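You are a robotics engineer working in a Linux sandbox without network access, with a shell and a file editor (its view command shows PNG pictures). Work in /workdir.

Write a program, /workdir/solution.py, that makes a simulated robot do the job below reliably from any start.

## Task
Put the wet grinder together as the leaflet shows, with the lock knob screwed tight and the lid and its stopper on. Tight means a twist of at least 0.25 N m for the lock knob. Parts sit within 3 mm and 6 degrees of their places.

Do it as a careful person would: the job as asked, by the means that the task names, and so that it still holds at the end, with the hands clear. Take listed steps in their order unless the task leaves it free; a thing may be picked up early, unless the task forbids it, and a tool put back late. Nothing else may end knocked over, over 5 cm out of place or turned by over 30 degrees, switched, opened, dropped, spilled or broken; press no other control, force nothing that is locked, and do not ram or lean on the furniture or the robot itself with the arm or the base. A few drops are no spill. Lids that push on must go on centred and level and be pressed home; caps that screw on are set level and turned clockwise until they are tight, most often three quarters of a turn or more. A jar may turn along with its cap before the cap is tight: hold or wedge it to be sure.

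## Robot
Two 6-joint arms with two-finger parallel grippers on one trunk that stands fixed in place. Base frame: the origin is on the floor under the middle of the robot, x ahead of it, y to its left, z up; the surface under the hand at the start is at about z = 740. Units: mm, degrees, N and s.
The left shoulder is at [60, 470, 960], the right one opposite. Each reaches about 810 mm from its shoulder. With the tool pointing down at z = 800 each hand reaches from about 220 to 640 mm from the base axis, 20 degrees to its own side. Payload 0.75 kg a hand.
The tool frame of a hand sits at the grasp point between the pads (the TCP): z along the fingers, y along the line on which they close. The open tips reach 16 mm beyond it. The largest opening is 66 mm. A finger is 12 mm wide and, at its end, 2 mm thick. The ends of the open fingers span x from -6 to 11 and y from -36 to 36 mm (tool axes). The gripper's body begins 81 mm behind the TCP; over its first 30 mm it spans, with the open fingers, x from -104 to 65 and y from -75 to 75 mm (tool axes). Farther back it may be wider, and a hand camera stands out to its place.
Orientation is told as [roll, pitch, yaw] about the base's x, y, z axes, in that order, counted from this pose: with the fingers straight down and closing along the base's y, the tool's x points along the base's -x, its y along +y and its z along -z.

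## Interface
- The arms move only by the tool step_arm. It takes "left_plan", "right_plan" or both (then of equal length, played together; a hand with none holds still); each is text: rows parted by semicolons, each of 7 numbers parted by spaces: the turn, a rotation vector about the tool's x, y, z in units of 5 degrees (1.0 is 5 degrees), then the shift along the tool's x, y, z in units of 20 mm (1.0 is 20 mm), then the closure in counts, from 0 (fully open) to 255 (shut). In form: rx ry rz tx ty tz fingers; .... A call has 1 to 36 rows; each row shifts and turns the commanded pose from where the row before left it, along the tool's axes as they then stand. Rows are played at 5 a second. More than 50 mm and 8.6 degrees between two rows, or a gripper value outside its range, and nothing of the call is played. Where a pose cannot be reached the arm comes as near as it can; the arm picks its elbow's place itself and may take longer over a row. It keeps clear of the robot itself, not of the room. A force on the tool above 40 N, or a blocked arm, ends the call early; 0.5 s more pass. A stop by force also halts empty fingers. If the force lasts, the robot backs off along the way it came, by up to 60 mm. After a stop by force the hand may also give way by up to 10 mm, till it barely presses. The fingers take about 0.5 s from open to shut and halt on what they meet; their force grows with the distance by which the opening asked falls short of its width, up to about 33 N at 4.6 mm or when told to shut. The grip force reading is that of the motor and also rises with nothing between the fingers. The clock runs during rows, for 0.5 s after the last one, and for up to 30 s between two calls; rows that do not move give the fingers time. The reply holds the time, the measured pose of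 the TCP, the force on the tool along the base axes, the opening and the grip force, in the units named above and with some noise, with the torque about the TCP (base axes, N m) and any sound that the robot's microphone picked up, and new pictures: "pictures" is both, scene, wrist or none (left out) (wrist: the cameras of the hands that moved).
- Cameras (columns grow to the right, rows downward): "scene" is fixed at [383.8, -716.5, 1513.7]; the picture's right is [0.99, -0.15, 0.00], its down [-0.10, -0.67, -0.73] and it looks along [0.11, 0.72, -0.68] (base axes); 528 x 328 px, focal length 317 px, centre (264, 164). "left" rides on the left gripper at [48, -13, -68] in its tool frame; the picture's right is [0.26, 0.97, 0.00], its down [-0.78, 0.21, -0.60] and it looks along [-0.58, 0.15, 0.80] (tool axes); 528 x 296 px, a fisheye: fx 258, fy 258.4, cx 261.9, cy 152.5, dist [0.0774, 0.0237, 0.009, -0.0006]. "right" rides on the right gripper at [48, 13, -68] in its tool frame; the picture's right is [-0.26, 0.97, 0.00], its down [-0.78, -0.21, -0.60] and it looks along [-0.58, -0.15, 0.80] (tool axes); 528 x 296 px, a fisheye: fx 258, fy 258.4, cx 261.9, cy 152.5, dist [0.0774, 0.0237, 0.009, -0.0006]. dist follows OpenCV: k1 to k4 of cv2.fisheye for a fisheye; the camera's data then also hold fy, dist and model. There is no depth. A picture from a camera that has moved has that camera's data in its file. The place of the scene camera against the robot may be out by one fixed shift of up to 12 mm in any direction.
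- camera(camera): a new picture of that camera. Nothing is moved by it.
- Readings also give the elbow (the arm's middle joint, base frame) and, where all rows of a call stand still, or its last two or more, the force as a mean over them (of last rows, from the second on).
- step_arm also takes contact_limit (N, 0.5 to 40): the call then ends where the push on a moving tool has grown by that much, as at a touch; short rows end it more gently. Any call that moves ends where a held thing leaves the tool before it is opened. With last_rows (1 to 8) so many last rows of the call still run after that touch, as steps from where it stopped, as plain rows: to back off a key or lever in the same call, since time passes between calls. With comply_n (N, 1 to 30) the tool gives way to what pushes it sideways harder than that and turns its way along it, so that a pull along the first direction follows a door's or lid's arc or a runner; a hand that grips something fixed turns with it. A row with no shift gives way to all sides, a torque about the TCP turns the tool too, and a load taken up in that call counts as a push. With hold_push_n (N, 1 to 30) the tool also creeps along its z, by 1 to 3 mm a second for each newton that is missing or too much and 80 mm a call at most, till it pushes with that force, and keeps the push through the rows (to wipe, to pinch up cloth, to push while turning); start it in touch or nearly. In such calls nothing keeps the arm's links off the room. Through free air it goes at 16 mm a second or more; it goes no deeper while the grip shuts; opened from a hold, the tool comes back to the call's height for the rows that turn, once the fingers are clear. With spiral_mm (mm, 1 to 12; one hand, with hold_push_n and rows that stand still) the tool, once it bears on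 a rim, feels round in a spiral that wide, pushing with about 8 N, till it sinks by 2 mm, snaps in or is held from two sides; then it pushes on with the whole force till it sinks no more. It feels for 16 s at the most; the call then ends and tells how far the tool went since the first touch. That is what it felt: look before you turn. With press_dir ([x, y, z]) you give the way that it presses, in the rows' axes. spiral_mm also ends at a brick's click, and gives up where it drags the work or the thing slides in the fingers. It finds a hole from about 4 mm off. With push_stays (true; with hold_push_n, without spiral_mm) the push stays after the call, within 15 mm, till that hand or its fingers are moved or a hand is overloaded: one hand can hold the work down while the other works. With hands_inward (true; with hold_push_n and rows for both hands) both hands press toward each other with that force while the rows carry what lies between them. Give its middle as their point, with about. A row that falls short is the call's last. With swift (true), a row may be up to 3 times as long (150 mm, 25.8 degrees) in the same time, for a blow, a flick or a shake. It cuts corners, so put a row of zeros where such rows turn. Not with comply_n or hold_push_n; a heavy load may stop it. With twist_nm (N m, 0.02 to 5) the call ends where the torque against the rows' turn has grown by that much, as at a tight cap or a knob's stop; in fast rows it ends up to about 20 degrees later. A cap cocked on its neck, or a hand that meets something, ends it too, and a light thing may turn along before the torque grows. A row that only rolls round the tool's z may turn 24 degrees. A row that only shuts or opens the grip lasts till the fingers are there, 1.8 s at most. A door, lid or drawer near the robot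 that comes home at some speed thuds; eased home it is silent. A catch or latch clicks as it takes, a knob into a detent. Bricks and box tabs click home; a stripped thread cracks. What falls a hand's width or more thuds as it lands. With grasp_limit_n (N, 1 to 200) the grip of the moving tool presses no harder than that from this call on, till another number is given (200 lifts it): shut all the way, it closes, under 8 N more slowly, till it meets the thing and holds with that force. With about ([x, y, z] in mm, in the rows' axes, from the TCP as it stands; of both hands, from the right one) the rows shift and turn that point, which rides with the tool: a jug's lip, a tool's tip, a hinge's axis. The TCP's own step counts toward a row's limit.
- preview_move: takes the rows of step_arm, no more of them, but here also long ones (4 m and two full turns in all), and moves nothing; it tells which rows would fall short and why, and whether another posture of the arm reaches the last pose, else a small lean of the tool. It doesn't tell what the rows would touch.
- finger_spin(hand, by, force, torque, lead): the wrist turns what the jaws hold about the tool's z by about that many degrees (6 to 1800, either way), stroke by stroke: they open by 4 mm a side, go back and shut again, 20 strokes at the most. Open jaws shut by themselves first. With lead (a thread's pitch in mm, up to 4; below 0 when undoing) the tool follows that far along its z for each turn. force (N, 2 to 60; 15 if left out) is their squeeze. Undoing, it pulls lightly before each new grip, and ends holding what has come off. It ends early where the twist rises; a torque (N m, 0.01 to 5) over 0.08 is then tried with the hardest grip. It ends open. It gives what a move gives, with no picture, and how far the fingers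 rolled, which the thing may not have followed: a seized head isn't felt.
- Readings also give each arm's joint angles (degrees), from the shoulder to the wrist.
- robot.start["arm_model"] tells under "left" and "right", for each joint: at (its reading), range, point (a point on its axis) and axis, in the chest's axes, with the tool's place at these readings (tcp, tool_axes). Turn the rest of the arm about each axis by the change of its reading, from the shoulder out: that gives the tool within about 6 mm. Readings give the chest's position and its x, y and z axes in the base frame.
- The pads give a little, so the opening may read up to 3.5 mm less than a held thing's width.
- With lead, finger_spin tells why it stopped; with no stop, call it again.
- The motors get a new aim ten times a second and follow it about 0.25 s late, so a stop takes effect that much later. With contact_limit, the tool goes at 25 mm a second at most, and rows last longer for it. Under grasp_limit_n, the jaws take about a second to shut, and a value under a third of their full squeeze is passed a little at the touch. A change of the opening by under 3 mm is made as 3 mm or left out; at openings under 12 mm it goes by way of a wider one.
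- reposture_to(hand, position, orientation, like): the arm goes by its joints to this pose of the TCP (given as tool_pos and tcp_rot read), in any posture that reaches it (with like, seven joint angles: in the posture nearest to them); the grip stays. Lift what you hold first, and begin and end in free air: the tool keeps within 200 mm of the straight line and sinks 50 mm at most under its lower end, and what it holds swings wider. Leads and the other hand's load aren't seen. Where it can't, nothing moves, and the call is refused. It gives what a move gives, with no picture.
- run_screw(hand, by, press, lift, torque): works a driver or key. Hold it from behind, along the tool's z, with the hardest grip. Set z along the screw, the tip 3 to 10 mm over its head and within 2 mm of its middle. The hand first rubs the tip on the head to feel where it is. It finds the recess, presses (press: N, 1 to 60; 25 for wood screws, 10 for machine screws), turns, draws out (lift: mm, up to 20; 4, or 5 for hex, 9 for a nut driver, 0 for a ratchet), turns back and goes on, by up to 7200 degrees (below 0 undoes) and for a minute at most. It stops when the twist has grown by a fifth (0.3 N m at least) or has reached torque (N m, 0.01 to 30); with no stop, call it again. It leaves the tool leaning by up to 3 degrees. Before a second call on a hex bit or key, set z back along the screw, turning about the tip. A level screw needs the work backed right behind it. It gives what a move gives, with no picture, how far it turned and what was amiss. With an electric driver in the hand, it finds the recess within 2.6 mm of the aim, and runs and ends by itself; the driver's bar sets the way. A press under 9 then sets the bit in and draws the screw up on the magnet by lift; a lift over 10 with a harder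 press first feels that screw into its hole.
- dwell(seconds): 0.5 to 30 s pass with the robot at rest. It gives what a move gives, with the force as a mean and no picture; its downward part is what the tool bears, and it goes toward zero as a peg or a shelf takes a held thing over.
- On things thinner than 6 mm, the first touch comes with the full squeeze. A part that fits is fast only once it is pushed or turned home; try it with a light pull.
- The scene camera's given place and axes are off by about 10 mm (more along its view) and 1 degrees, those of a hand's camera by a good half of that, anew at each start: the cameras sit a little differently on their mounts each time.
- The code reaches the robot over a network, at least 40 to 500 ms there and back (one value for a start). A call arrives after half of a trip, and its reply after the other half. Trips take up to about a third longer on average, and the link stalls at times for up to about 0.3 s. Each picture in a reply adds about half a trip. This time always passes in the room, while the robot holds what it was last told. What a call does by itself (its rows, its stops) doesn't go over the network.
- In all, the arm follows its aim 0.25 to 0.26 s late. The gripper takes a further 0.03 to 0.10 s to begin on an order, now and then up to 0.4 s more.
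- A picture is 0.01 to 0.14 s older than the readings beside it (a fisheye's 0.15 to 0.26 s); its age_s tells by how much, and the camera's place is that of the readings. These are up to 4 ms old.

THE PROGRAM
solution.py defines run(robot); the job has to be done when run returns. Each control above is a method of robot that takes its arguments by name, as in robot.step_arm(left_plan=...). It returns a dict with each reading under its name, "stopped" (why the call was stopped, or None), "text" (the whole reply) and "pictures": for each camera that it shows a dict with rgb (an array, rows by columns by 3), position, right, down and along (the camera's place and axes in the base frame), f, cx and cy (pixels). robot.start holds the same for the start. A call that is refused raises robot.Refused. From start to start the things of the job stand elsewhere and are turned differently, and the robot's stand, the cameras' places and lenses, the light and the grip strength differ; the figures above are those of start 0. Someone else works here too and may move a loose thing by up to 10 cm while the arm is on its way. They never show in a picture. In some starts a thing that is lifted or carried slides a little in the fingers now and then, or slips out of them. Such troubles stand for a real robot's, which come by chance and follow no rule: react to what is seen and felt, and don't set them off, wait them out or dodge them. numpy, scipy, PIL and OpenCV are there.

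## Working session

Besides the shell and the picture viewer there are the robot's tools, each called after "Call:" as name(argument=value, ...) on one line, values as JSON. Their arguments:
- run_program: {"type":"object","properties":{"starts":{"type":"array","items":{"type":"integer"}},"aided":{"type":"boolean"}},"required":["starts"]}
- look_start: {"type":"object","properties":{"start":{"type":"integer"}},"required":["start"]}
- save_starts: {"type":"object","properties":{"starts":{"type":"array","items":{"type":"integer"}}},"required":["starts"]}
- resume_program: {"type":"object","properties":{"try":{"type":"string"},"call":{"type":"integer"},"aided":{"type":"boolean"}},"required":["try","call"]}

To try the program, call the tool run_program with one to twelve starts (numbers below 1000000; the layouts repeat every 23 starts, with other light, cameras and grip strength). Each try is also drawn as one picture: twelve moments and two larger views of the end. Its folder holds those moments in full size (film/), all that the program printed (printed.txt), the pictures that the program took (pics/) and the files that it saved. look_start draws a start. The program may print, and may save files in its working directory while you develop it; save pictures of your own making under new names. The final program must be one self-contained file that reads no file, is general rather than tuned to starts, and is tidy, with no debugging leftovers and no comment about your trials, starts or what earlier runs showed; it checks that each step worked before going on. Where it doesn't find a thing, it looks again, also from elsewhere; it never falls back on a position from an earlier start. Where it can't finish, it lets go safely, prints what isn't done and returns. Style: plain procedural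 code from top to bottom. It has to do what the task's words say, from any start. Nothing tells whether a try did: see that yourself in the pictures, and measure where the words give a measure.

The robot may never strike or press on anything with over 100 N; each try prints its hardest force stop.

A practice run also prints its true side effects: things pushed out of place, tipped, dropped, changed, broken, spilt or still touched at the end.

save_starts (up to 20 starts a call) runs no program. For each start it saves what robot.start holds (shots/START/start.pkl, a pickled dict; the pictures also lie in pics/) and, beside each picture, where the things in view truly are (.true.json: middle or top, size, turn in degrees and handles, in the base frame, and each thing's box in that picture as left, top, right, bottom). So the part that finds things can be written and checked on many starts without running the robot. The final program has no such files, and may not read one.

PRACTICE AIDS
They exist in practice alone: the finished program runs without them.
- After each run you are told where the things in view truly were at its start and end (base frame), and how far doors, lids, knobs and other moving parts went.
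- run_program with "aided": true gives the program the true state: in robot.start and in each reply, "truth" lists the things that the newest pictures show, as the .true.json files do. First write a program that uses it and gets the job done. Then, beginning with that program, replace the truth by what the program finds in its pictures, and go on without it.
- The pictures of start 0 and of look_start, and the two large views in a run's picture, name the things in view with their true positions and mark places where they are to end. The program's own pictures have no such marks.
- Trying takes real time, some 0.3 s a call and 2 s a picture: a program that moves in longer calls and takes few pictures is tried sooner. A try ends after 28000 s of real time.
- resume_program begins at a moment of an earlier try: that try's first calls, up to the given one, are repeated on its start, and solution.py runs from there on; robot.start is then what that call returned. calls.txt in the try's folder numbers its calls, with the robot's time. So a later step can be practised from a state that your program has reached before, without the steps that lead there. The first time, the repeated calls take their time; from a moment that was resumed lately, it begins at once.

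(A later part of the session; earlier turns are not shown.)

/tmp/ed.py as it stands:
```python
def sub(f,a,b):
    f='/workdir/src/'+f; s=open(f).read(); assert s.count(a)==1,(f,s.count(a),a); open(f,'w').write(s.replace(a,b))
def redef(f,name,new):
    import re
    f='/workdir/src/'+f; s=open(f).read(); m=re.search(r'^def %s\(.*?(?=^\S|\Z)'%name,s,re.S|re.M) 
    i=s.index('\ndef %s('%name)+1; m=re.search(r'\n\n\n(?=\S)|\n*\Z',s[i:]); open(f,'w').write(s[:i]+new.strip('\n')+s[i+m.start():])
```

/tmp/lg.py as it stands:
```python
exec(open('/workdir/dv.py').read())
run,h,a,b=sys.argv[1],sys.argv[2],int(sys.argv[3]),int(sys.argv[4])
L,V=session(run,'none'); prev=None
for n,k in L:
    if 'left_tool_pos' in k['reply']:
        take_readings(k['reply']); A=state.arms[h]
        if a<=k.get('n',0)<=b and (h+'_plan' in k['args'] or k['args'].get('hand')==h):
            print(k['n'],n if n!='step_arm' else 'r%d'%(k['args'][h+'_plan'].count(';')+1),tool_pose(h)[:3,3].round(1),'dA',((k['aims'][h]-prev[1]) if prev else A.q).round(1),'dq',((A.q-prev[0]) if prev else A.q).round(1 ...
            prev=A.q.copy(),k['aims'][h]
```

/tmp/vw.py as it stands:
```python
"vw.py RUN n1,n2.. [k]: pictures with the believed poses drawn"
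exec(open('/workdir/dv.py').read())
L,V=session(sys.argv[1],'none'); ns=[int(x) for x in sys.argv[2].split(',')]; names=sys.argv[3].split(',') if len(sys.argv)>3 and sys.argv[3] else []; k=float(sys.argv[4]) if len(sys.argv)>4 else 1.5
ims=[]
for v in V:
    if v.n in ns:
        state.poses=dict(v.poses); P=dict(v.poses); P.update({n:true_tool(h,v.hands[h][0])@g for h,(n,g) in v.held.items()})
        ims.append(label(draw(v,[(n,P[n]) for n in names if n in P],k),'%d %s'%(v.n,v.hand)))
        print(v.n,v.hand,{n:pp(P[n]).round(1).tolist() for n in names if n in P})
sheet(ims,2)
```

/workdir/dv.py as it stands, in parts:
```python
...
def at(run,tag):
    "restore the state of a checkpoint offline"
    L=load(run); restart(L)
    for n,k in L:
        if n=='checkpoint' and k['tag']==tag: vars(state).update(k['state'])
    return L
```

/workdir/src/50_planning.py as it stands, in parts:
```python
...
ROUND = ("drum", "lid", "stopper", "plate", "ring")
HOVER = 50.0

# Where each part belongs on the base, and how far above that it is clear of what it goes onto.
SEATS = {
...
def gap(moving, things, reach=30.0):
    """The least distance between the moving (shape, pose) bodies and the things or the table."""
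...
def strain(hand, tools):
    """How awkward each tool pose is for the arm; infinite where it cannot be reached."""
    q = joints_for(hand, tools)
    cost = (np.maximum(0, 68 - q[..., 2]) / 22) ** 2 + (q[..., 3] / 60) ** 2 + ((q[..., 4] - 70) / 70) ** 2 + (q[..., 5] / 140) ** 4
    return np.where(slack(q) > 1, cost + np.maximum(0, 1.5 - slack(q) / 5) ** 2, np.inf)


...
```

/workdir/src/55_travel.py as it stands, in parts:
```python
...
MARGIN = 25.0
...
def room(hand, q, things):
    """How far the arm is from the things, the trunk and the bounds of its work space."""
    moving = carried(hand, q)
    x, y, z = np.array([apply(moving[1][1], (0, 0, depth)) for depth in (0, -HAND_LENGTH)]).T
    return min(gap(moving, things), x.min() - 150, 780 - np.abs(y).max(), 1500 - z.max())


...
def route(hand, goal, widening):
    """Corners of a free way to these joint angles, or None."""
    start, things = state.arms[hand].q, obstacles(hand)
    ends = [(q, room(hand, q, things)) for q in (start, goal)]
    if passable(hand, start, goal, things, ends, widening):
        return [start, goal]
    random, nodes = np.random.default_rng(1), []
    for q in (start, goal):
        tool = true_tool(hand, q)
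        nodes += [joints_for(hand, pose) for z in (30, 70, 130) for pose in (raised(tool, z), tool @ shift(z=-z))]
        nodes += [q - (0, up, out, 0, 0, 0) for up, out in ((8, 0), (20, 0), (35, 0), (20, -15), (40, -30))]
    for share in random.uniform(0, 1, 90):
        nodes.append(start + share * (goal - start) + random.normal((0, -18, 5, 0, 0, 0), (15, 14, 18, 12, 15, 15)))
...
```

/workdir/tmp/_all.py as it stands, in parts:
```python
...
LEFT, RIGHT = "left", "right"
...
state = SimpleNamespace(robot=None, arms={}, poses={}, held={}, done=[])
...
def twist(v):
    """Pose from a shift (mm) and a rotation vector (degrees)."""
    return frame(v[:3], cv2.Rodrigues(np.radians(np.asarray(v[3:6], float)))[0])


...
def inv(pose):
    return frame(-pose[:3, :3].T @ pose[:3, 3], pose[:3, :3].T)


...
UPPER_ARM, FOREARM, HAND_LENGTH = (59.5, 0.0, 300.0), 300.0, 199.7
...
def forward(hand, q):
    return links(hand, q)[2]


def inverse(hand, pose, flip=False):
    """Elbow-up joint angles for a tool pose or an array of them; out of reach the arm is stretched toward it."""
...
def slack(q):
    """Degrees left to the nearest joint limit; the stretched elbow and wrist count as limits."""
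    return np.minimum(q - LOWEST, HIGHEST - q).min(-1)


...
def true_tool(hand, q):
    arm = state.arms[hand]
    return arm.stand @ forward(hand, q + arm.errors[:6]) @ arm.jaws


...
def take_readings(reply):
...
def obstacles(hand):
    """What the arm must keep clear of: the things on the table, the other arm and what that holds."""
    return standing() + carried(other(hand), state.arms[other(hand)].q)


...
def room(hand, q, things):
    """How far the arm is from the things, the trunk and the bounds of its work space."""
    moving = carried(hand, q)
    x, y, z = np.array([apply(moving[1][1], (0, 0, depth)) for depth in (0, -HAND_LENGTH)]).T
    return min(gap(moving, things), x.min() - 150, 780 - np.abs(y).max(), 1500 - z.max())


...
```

Call:
resume_program(try="017_start0", call=300)

```text
start 0: the program crashed; ended at 541 s after 76 calls; force stops 1, the hardest at 41 N; side effects: grinder roller0 is still touched; picture: runs/018_start0/film.png
truly, at the start (base frame, mm): grinder base middle [500.0, 86.0, 875.0], turned -76.0 degrees; grinder drum middle [390.0, 421.0, 795.0], turned 86.0 degrees; roller holder middle [680.0, -166.0, 771.0], turned 92.0 degrees; stone roller middle [419.0, -137.0, 782.0], turned -90.0 degrees; batter wiper middle [390.0, -368.0, 785.0], turned -90.0 degrees; stone roller middle [419.0, -242.0, 782.0], turned -90.0 degrees; batter wiper middle [450.0, -368.0, 785.0], turned -90.0 degrees; pressure plate middle [576.0, -198.0, 756.0], turned 180.0 degrees; buffer ring middle [736.0, -302.0, 746.0], turned -155.0 degrees; grinder lid middle [645.0, 496.0, 792.0], turned 73.0 degrees; lid stopper middle [508.0, -305.0, 763.0], turned 90.0 degrees; lock knob middle [643.0, -360.0, 752.0], turned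 77.0 degrees; draining board middle [490.0, -260.0, 751.0], turned -90.0 degrees
truly, at the end (base frame, mm): grinder base middle [437.0, 142.0, 875.0], turned -94.0 degrees; grinder drum middle [439.0, 141.0, 926.0], turned 38.0 degrees; roller holder middle [439.0, 142.0, 938.0], turned 87.0 degrees; stone roller middle [316.0, -138.0, 930.0], turned -102.0 degrees; batter wiper middle [390.0, -368.0, 785.0], turned -90.0 degrees; stone roller middle [438.0, 91.0, 927.0], turned -92.0 degrees; batter wiper middle [450.0, -368.0, 785.0], turned -90.0 degrees; pressure plate middle [576.0, -198.0, 756.0], turned 180.0 degrees; buffer ring middle [736.0, -302.0, 746.0], turned -155.0 degrees; grinder lid middle [645.0, 496.0, 792.0], turned 73.0 degrees; lid stopper middle [508.0, -305.0, 763.0], turned 90.0 degrees; lock knob middle [643.0, -360.0, 752.0], turned 77.0 degrees; draining board middle [490.0, -260.0, 751.0], turned -90.0 degrees
 1.1 0.5]
== roller 1 held: call 332 t 468 cpu 3
   [341] fit roller 1 in measure_grasp by rrl: 0.24 d [-1.5  0.1 -0.4 -0.3 -1.  -0.2]
   [341] fit roller 1 in misplacement by r: 0.25 d [ 0.1  0.   1.8 -0.   0.  -0. ]
   [341] fit holder in misplacement by r: 0.13 d [-0.1  0.  -0.   0.   0.   0. ]
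   [341] fit roller 1 in misplacement by r: 0.34 d [ 0.1  0.5  0.5 -0.   0.  -0. ]
   [341] fit holder in misplacement by r: 0.30 d [ 0.5 -0.   0.8  0.   0.  -0. ]
   [341] fit roller 1 in misplacement by l: 0.27 d [-1.   0.3 -1.   0.   0.   0. ]
   [341] fit holder in misplacement by l: 0.49 d [-0.8 -0.8  0.   0.  -0.  -0. ]
   error [-0.47  0.83 -0.29] views 68 apart
== roller 1 lined up: call 341 t 492 cpu 6
   [343] at 49 miss [ 0.29 -0.04  0.22 -1.11 -0.12 -0.36]
   [345] short 0.0 push 0.4 [ 1.91 -1.85  0.68 -1.79 -0.7   0.01]
   [352] on: short 0.0 push -0.3 [  0.94   0.06 -20.6   -0.95  -0.08  -0.22]
   [353] fit roller 1 in measure_grasp by lr: 0.22 d [ 1.5  0.2  0.4 -0.5  1.1 -0.2]
   [357] fit roller 1 in mount by lr: 0.21 d [ 0.3  0.1 -1.2 -0.3 -0.   1. ]
== roller 1 on: call 357 t 508 cpu 6
   [361] fit roller 2 in confirm by r: 0.64 d [ 0.4 -0.2  0.7 -0.1  0.  -0.2]
   [363] fit roller 2 in confirm by r: 0.62 d [-0.  -0.2  0.2 -0.1  0.   0. ]
   [369] close_on right roller 2 opening 49.6
   [371] fit roller 2 in measure_grasp by r: 0.58 d [ 0.1 -0.1  0.1  0.1  0.1 -0.1]
   [373] fit roller 2 in measure_grasp by r: 0.58 d [-0.1 -0.   0.1  0.1  0.2  0.1]
   [375] stopped: stopped in row 25 (left hand): the force on the tool passed its limit at 41 N (the readings are from after the stop) (hand on the other arm); the commanded pose is now the measured one
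Traceback (most recent call last):
  File "solution.py", line 1965, in run
    mount(name)
    ~~~~~^^^^^^
  File "solution.py", line 1916, in mount
    fetch(name)
    ~~~~~^^^^^^
  File "solution.py", line 1896, in fetch
    hand_over(name, handover)
    ~~~~~~~~~^^^^^^^^^^^^^^^^
  File "solution.py", line 1725, in hand_over
    travel(LEFT, part @ grip.tool @ shift(z=-HOVER))
    ~~~~~~^^^^^^^^^^^^^^^^^^^^^^^^^^^^^^^^^^^^^^^^^^
  File "solution.py", line 1483, in travel
    raise Trouble("the %s arm was stopped on its way" % hand)
<run_path>.Trouble: the left arm was stopped on its way
```

```bash
cd /workdir && cat > /tmp/t9.py <<'E'
exec(open('/workdir/dv.py').read())
L=at('018_start0','roller 1 on')
for n,k in L:
    if k.get('n')==373 and k.get('state'): vars(state).update(k['state'])
things=obstacles(LEFT)
for n,k in L:
    if k.get('n')==375:
        rows=np.array([r.split() for r in k['args']['left_plan'].split(';')],float)
        P=forward('left',k['aims']['left']); Ps=[P]
        for r in rows[::-1]:
            P=P@inv(twist(np.r_[r[3:6]*20,r[:3]*5])); Ps.append(P)
        for i,P in list(enumerate(Ps[::-1]))[12:]:
            q=inverse('left',P); print(i,q.round(0),true_tool(LEFT,q)[:3,3].round(),'%.0f'%room(LEFT,q,things))
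        take_readings(k['reply']); print(k['reply']['text'][:900]); print(state.arms[LEFT].q,room(LEFT,state.arms[LEFT].q,things))
im=cv2.imread('runs/018_start0/film.png'); cv2.imwrite('tmp/a.png',im[400:])
E
OMP_NUM_THREADS=1 python3 /tmp/t9.py; head -12 runs/018_start0/printed.txt
```

```text
12 [ 54.  10.  87. -35.  81. -35.] [ 400.  209. 1049.] 30
13 [ 57.  12.  86. -39.  80. -38.] [ 399.  184. 1044.] 30
14 [ 60.  15.  84. -42.  80. -41.] [ 396.  158. 1039.] 30
15 [ 63.  18.  82. -45.  79. -44.] [ 391.  132. 1034.] 24
16 [ 66.  21.  80. -48.  79. -47.] [ 383.  105. 1028.] 22
17 [ 69.  24.  78. -51.  78. -50.] [ 373.   78. 1023.] 17
18 [ 73.  26.  77. -54.  78. -53.] [ 361.   52. 1017.] 3
19 [ 76.  29.  75. -57.  77. -56.] [ 346.   25. 1010.] 2
20 [ 79.  32.  73. -60.  77. -59.] [ 328.   -1. 1003.] -10
21 [ 82.  35.  71. -63.  76. -62.] [308. -26. 996.] -18
22 [ 85.  38.  69. -66.  76. -65.] [285. -50. 988.] -45
23 [ 88.  40.  68. -69.  75. -68.] [260. -72. 980.] -73
24 [ 91.  43.  66. -72.  75. -71.] [236. -91. 973.] -99
25 [ 93.  44.  65. -73.  74. -72.] [ 221. -101.  968.] -114
t: 539.6
left_tool_pos: [329.6, -35.3, 973.9]
left_tcp_rot: [17.1, 66.6, -157.9]
left_ft_force: [0.5, -1.1, -1.5]
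left_wrist_torque: [0.0, -0.06, -0.08]
left_opening: 62.9
left_grip_force: 0.0
left_joint angles: [80.6, 40.7, 0.0, 68.6, -70.4, 77.7, -66.8]
left_elbow: [99.1, 233.1, 1149.1]
right_tool_pos: [319.1, -145.9, 961.1]
right_tcp_rot: [-3.6, 11.0, -11.6]
right_ft_force: [-2.5, -3.6, -3.3]
right_wrist_torque: [-0.07, 0.01, 0.06]
right_opening: 49.6
right_grip_force: 32.8
right_joint angles: [47.7, 18.6, 0.0, 84.5, 7.6, 85.7, 57.7]
right_elbow: [162.0, -357.0, 1225.1]
left joints allow a turn about the tool's z of: [100.0, -240.0]
chest position: [0.1, 0.1, 960.0]
chest axes: [[1.0, 0.0, 0.0], [0.0, 1.0, 0.0], [0.0, 0.0, 1.0]]
stops so far: 1, the hardest at 41 N
stopped in row 25 (left hand): the force on the tool passed its limit at 41 N (the readings are from after the stop) (han
[ 80.64  40.66  68.63 -70.42  77.67 -66.74] -10.77897370621756
   [304] fit roller 1 in confirm by r: 0.63 d [ 0.  -0.   0.4  0.   0.   0.2]
   [306] fit roller 1 in confirm by r: 0.64 d [ 0.1  0.   0.2  0.  -0.  -0.3]
   [314] close_on right roller 1 opening 49.6
   [316] fit roller 1 in measure_grasp by r: 0.53 d [ 0.3 -0.1  0.2 -0.2  1.   0. ]
   [318] fit roller 1 in measure_grasp by r: 0.43 d [ 0.2  0.   0.2  0.1  0.3 -0.2]
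   [321] fit roller 1 in hand_over by l: 0.41 d [ 0.6  1.3  1.   0.  -0.   0.5]
   [323] fit roller 1 in hand_over by l: 0.47 d [-0.2  0.5  1.1 -0.1 -0.3  0.2]
   [326] close_on left roller 1 opening 49.6
   [331] fit roller 1 in measure_grasp by l: 0.38 d [1.4 0.1 0.1 0.3 1.1 0.5]
== roller 1 held: call 332 t 468 cpu 3
   [341] fit roller 1 in measure_grasp by rrl: 0.24 d [-1.5  0.1 -0.4 -0.3 -1.  -0.2]
   [341] fit roller 1 in misplacement by r: 0.25 d [ 0.1  0.   1.8 -0.   0.  -0. ]
```

View /workdir/tmp/a.png

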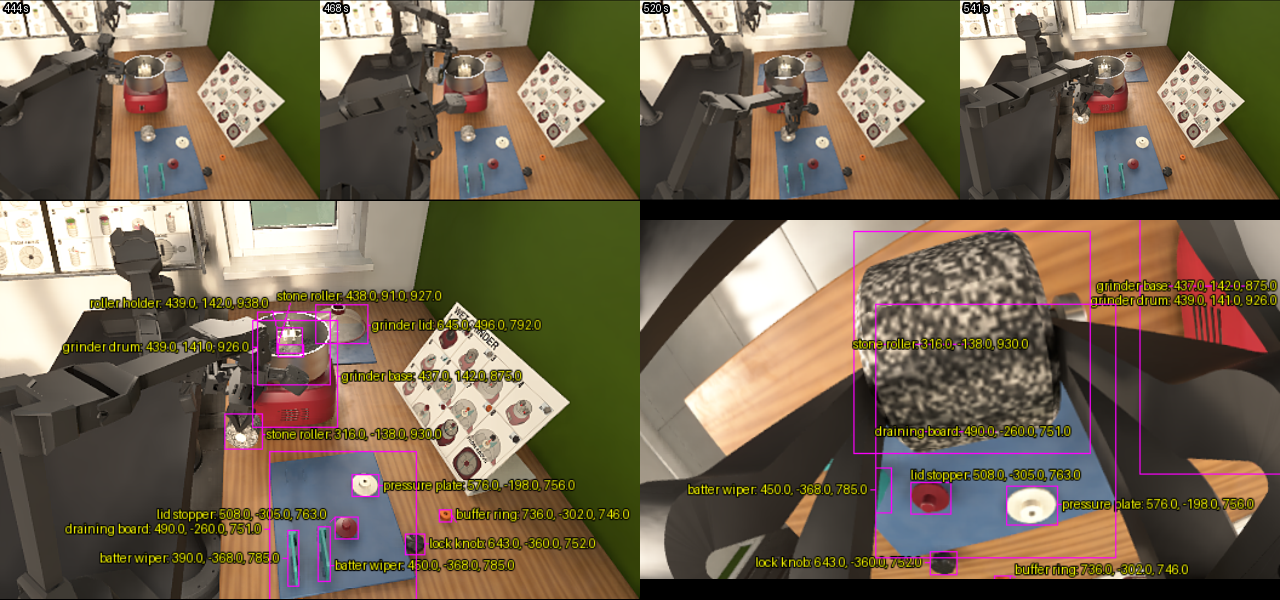

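```bash
cd /workdir && cat > /tmp/e1.py <<'E'
exec(open('/tmp/ed.py').read())
F='50_planning.py'
sub(F,'''    return np.where(slack(q) > 1, cost''','''    wrist = tools[..., 0, 3] - HAND_LENGTH * tools[..., 0, 2]
    return np.where((slack(q) > 1) & (wrist > NEAREST + 10), cost''')
sub(F,"HOVER = 50.0\n","HOVER = 50.0\nNEAREST = 160.0\n")
F='55_travel.py'
sub(F,"    return min(gap(moving, things), x.min() - 150, 780","    return min(gap(moving, things), x.min() - NEAREST + MARGIN, 780")
sub(F,'''    ends = [(q, room(hand, q, things)) for q in (start, goal)]
''','''    ends = [(start, max(room(hand, start, things), -3)), (goal, room(hand, goal, things))]
    if ends[1][1] < 1:
        return None
''')
E
python3 /tmp/e1.py; cat > lg.sh <<'E'
OMP_NUM_THREADS=1 python3 /tmp/lg.py "$@" | sed 's/  */ /g; s/\[ /[/g; s/-0\. /0 /g; s/ 0\. / 0 /g; s/\[0\. /[0 /g'
E
chmod +x lg.sh; ./lg.sh 018_start0 left 333 356; OMP_NUM_THREADS=1 python3 /tmp/vw.py 018_start0 338,340,341,353,357 'roller 1,holder' 1.4
```

```text
333 r26 [433.7 85. 1034. ] dA [51.8 27. 59.2 -15.6 78.7 51.2] dq [51.8 27. 59.2 -15.6 78.7 51.2] lag [-0.3 -0.7 -0.9 -0.2 -0.5 0.2] Fz -0 
334 r1 [434.7 83.8 1029.5] dA [0.3 0.3 0 -0.5 -0.2 0.2] dq [0 0.4 0.3 -0.1 -0.6 0.1] lag [0 -0.7 -1.2 -0.6 -0.2 0.3] Fz -1 
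335 r1 [435. 84.6 1025.1] dA [0 0.3 0 -0.1 0 0.3] dq [0 0.2 0.4 -0.1 -0.2 0.2] lag [0 -0.6 -1.6 -0.6 0 0.4] Fz -5 
336 r1 [434.9 84.2 1018.7] dA [0 0 1.6 0 -1.1 0.2] dq [0 0.1 1.1 0 -1. 0.7] lag [0 -0.6 -1.1 -0.6 0 -0.1] Fz -1 
341 r2 [435.3 84.3 1014.5] dA [0 0 0. 0 0. 0.] dq [0 0.4 0.1 0 0 0. ] lag [0 -1.1 -1.2 -0.6 0 -0.1] Fz -2 
342 r1 [434.7 83.5 1011.9] dA [0 0 0.5 0.7 -0.6 -0.5] dq [0 0 0.5 0.3 -0.5 -0.1] lag [0 -1. -1.1 -0.2 0 -0.4] Fz -1 
343 r1 [434.7 82.9 1010.5] dA [0 0.4 -0.8 0 0. 0 ] dq [0 0.3 -0.3 0.1 0.2 -0.2] lag [0 -0.9 -1.6 -0.3 -0.2 -0.3] Fz -5 
344 r1 [435.5 81.6 1010.4] dA [0 0.3 0 0. 0 -0.1] dq [0 0 0.2 0 -0.6 0 ] lag [0 -0.6 -1.8 -0.3 0.4 -0.4] Fz -5 
345 r1 [433.1 84.3 1001.6] dA [0 0 1.2 0 0. -0.1] dq [0 0.2 1.2 0.1 -0.1 -0.2] lag [0 -0.8 -1.8 -0.3 0.5 -0.3] Fz -2 
346 r1 [435. 83.1 998.9] dA [0 0 1.3 -0.4 -2. 1.2] dq [0 0 0.7 -0.3 -1.3 0.9] lag [0 -0.8 -1.1 -0.4 -0.2 0 ] Fz -1 
347 r1 [435.3 83.2 995.8] dA [0 0 0.7 0 -0.7 0.2] dq [0 -0.1 0.7 -0.1 -0.8 0.2] lag [0 -0.7 -1.2 -0.3 -0.2 0.1] Fz -0 
348 r1 [435. 82.9 992.2] dA [0 0 0.7 0 -0.7 0.3] dq [0 0.1 0.4 0 -0.4 0.2] lag [0 -0.8 -0.9 -0.3 -0.5 0.2] Fz -2 
349 r1 [435.5 82.2 987.7] dA [0 0 0.5 0 -0.6 0.1] dq [0 0 0.9 -0.1 -1.2 0.2] lag [0 -0.8 -1.4 -0.3 0.2 0 ] Fz -2 
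350 r1 [435.3 82.4 984.8] dA [0 0 0.9 0 -0.7 0.1] dq [0 0.1 0.4 0 -0.3 0.1] lag [0 -0.9 -0.9 -0.2 -0.2 0 ] Fz -1 
351 r1 [435.1 82.8 981.6] dA [0 0 0.5 0 -0.5 0.1] dq [0 0 0.5 0 -0.4 0 ] lag [0 -0.9 -0.9 -0.2 -0.3 0.1] Fz -1 
352 r1 [433.9 82.9 979.4] dA [0 -1.9 0.6 0 -0.6 0.2] dq [0 -0.3 0.8 0.1 -0.7 0.2] lag [0 -2.6 -1.1 -0.3 -0.2 0.1] Fz -3 
353 r2 [433.8 83. 979.9] dA [0 0 0. 0 0. 0.] dq [0 0 0 0 0.1 0 ] lag [-0.1 -2.6 -1.1 -0.3 -0.2 0.1] Fz -4 
354 r3 [432.7 84.1 977.3] dA [0.1 1.4 0.3 0.2 0.3 -0.1] dq [0 -0.1 0.6 0.1 -0.2 0 ] lag [0 -1.1 -1.3 -0.3 0.2 0 ] Fz -3 
355 r3 [431.1 79.7 978.6] dA [0 0 0. 0 0. 0.] dq [0.4 0 -0.1 0.1 -0.5 0 ] lag [-0.3 -1. -1.2 -0.4 0.7 0.1] Fz -1 
356 r5 [428.8 81. 1027.9] dA [0.2 -0.1 -9.3 1. 8.6 -3. ] dq [0.1 -0.5 -8.7 0.7 9.1 -2.5] lag [-0.3 -0.6 -1.8 -0.1 0.1 -0.4] Fz -5 
338 right {'roller 1': [432.6, 84.8, 985.0, 87.5, 1.0], 'holder': [436.0, 144.5, 906.7, 87.0, 0.1]}
340 right {'roller 1': [432.7, 85.1, 983.2, 87.5, 1.3], 'holder': [436.0, 144.5, 906.7, 87.0, 0.1]}
341 left {'roller 1': [432.8, 85.4, 983.0, 87.6, 1.2], 'holder': [436.0, 144.5, 906.7, 87.0, 0.1]}
353 right {'roller 1': [432.4, 83.7, 949.3, 87.2, 1.0], 'holder': [436.0, 144.5, 906.7, 87.0, 0.1]}
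353 left {'roller 1': [432.5, 83.6, 949.4, 87.3, 1.0], 'holder': [436.0, 144.5, 906.7, 87.0, 0.1]}
357 right {'roller 1': [432.9, 84.5, 928.6, 87.0, 0.1], 'holder': [436.0, 144.5, 906.7, 87.0, 0.1]}
357 left {'roller 1': [432.9, 84.5, 928.6, 87.0, 0.1], 'holder': [436.0, 144.5, 906.7, 87.0, 0.1]}
```

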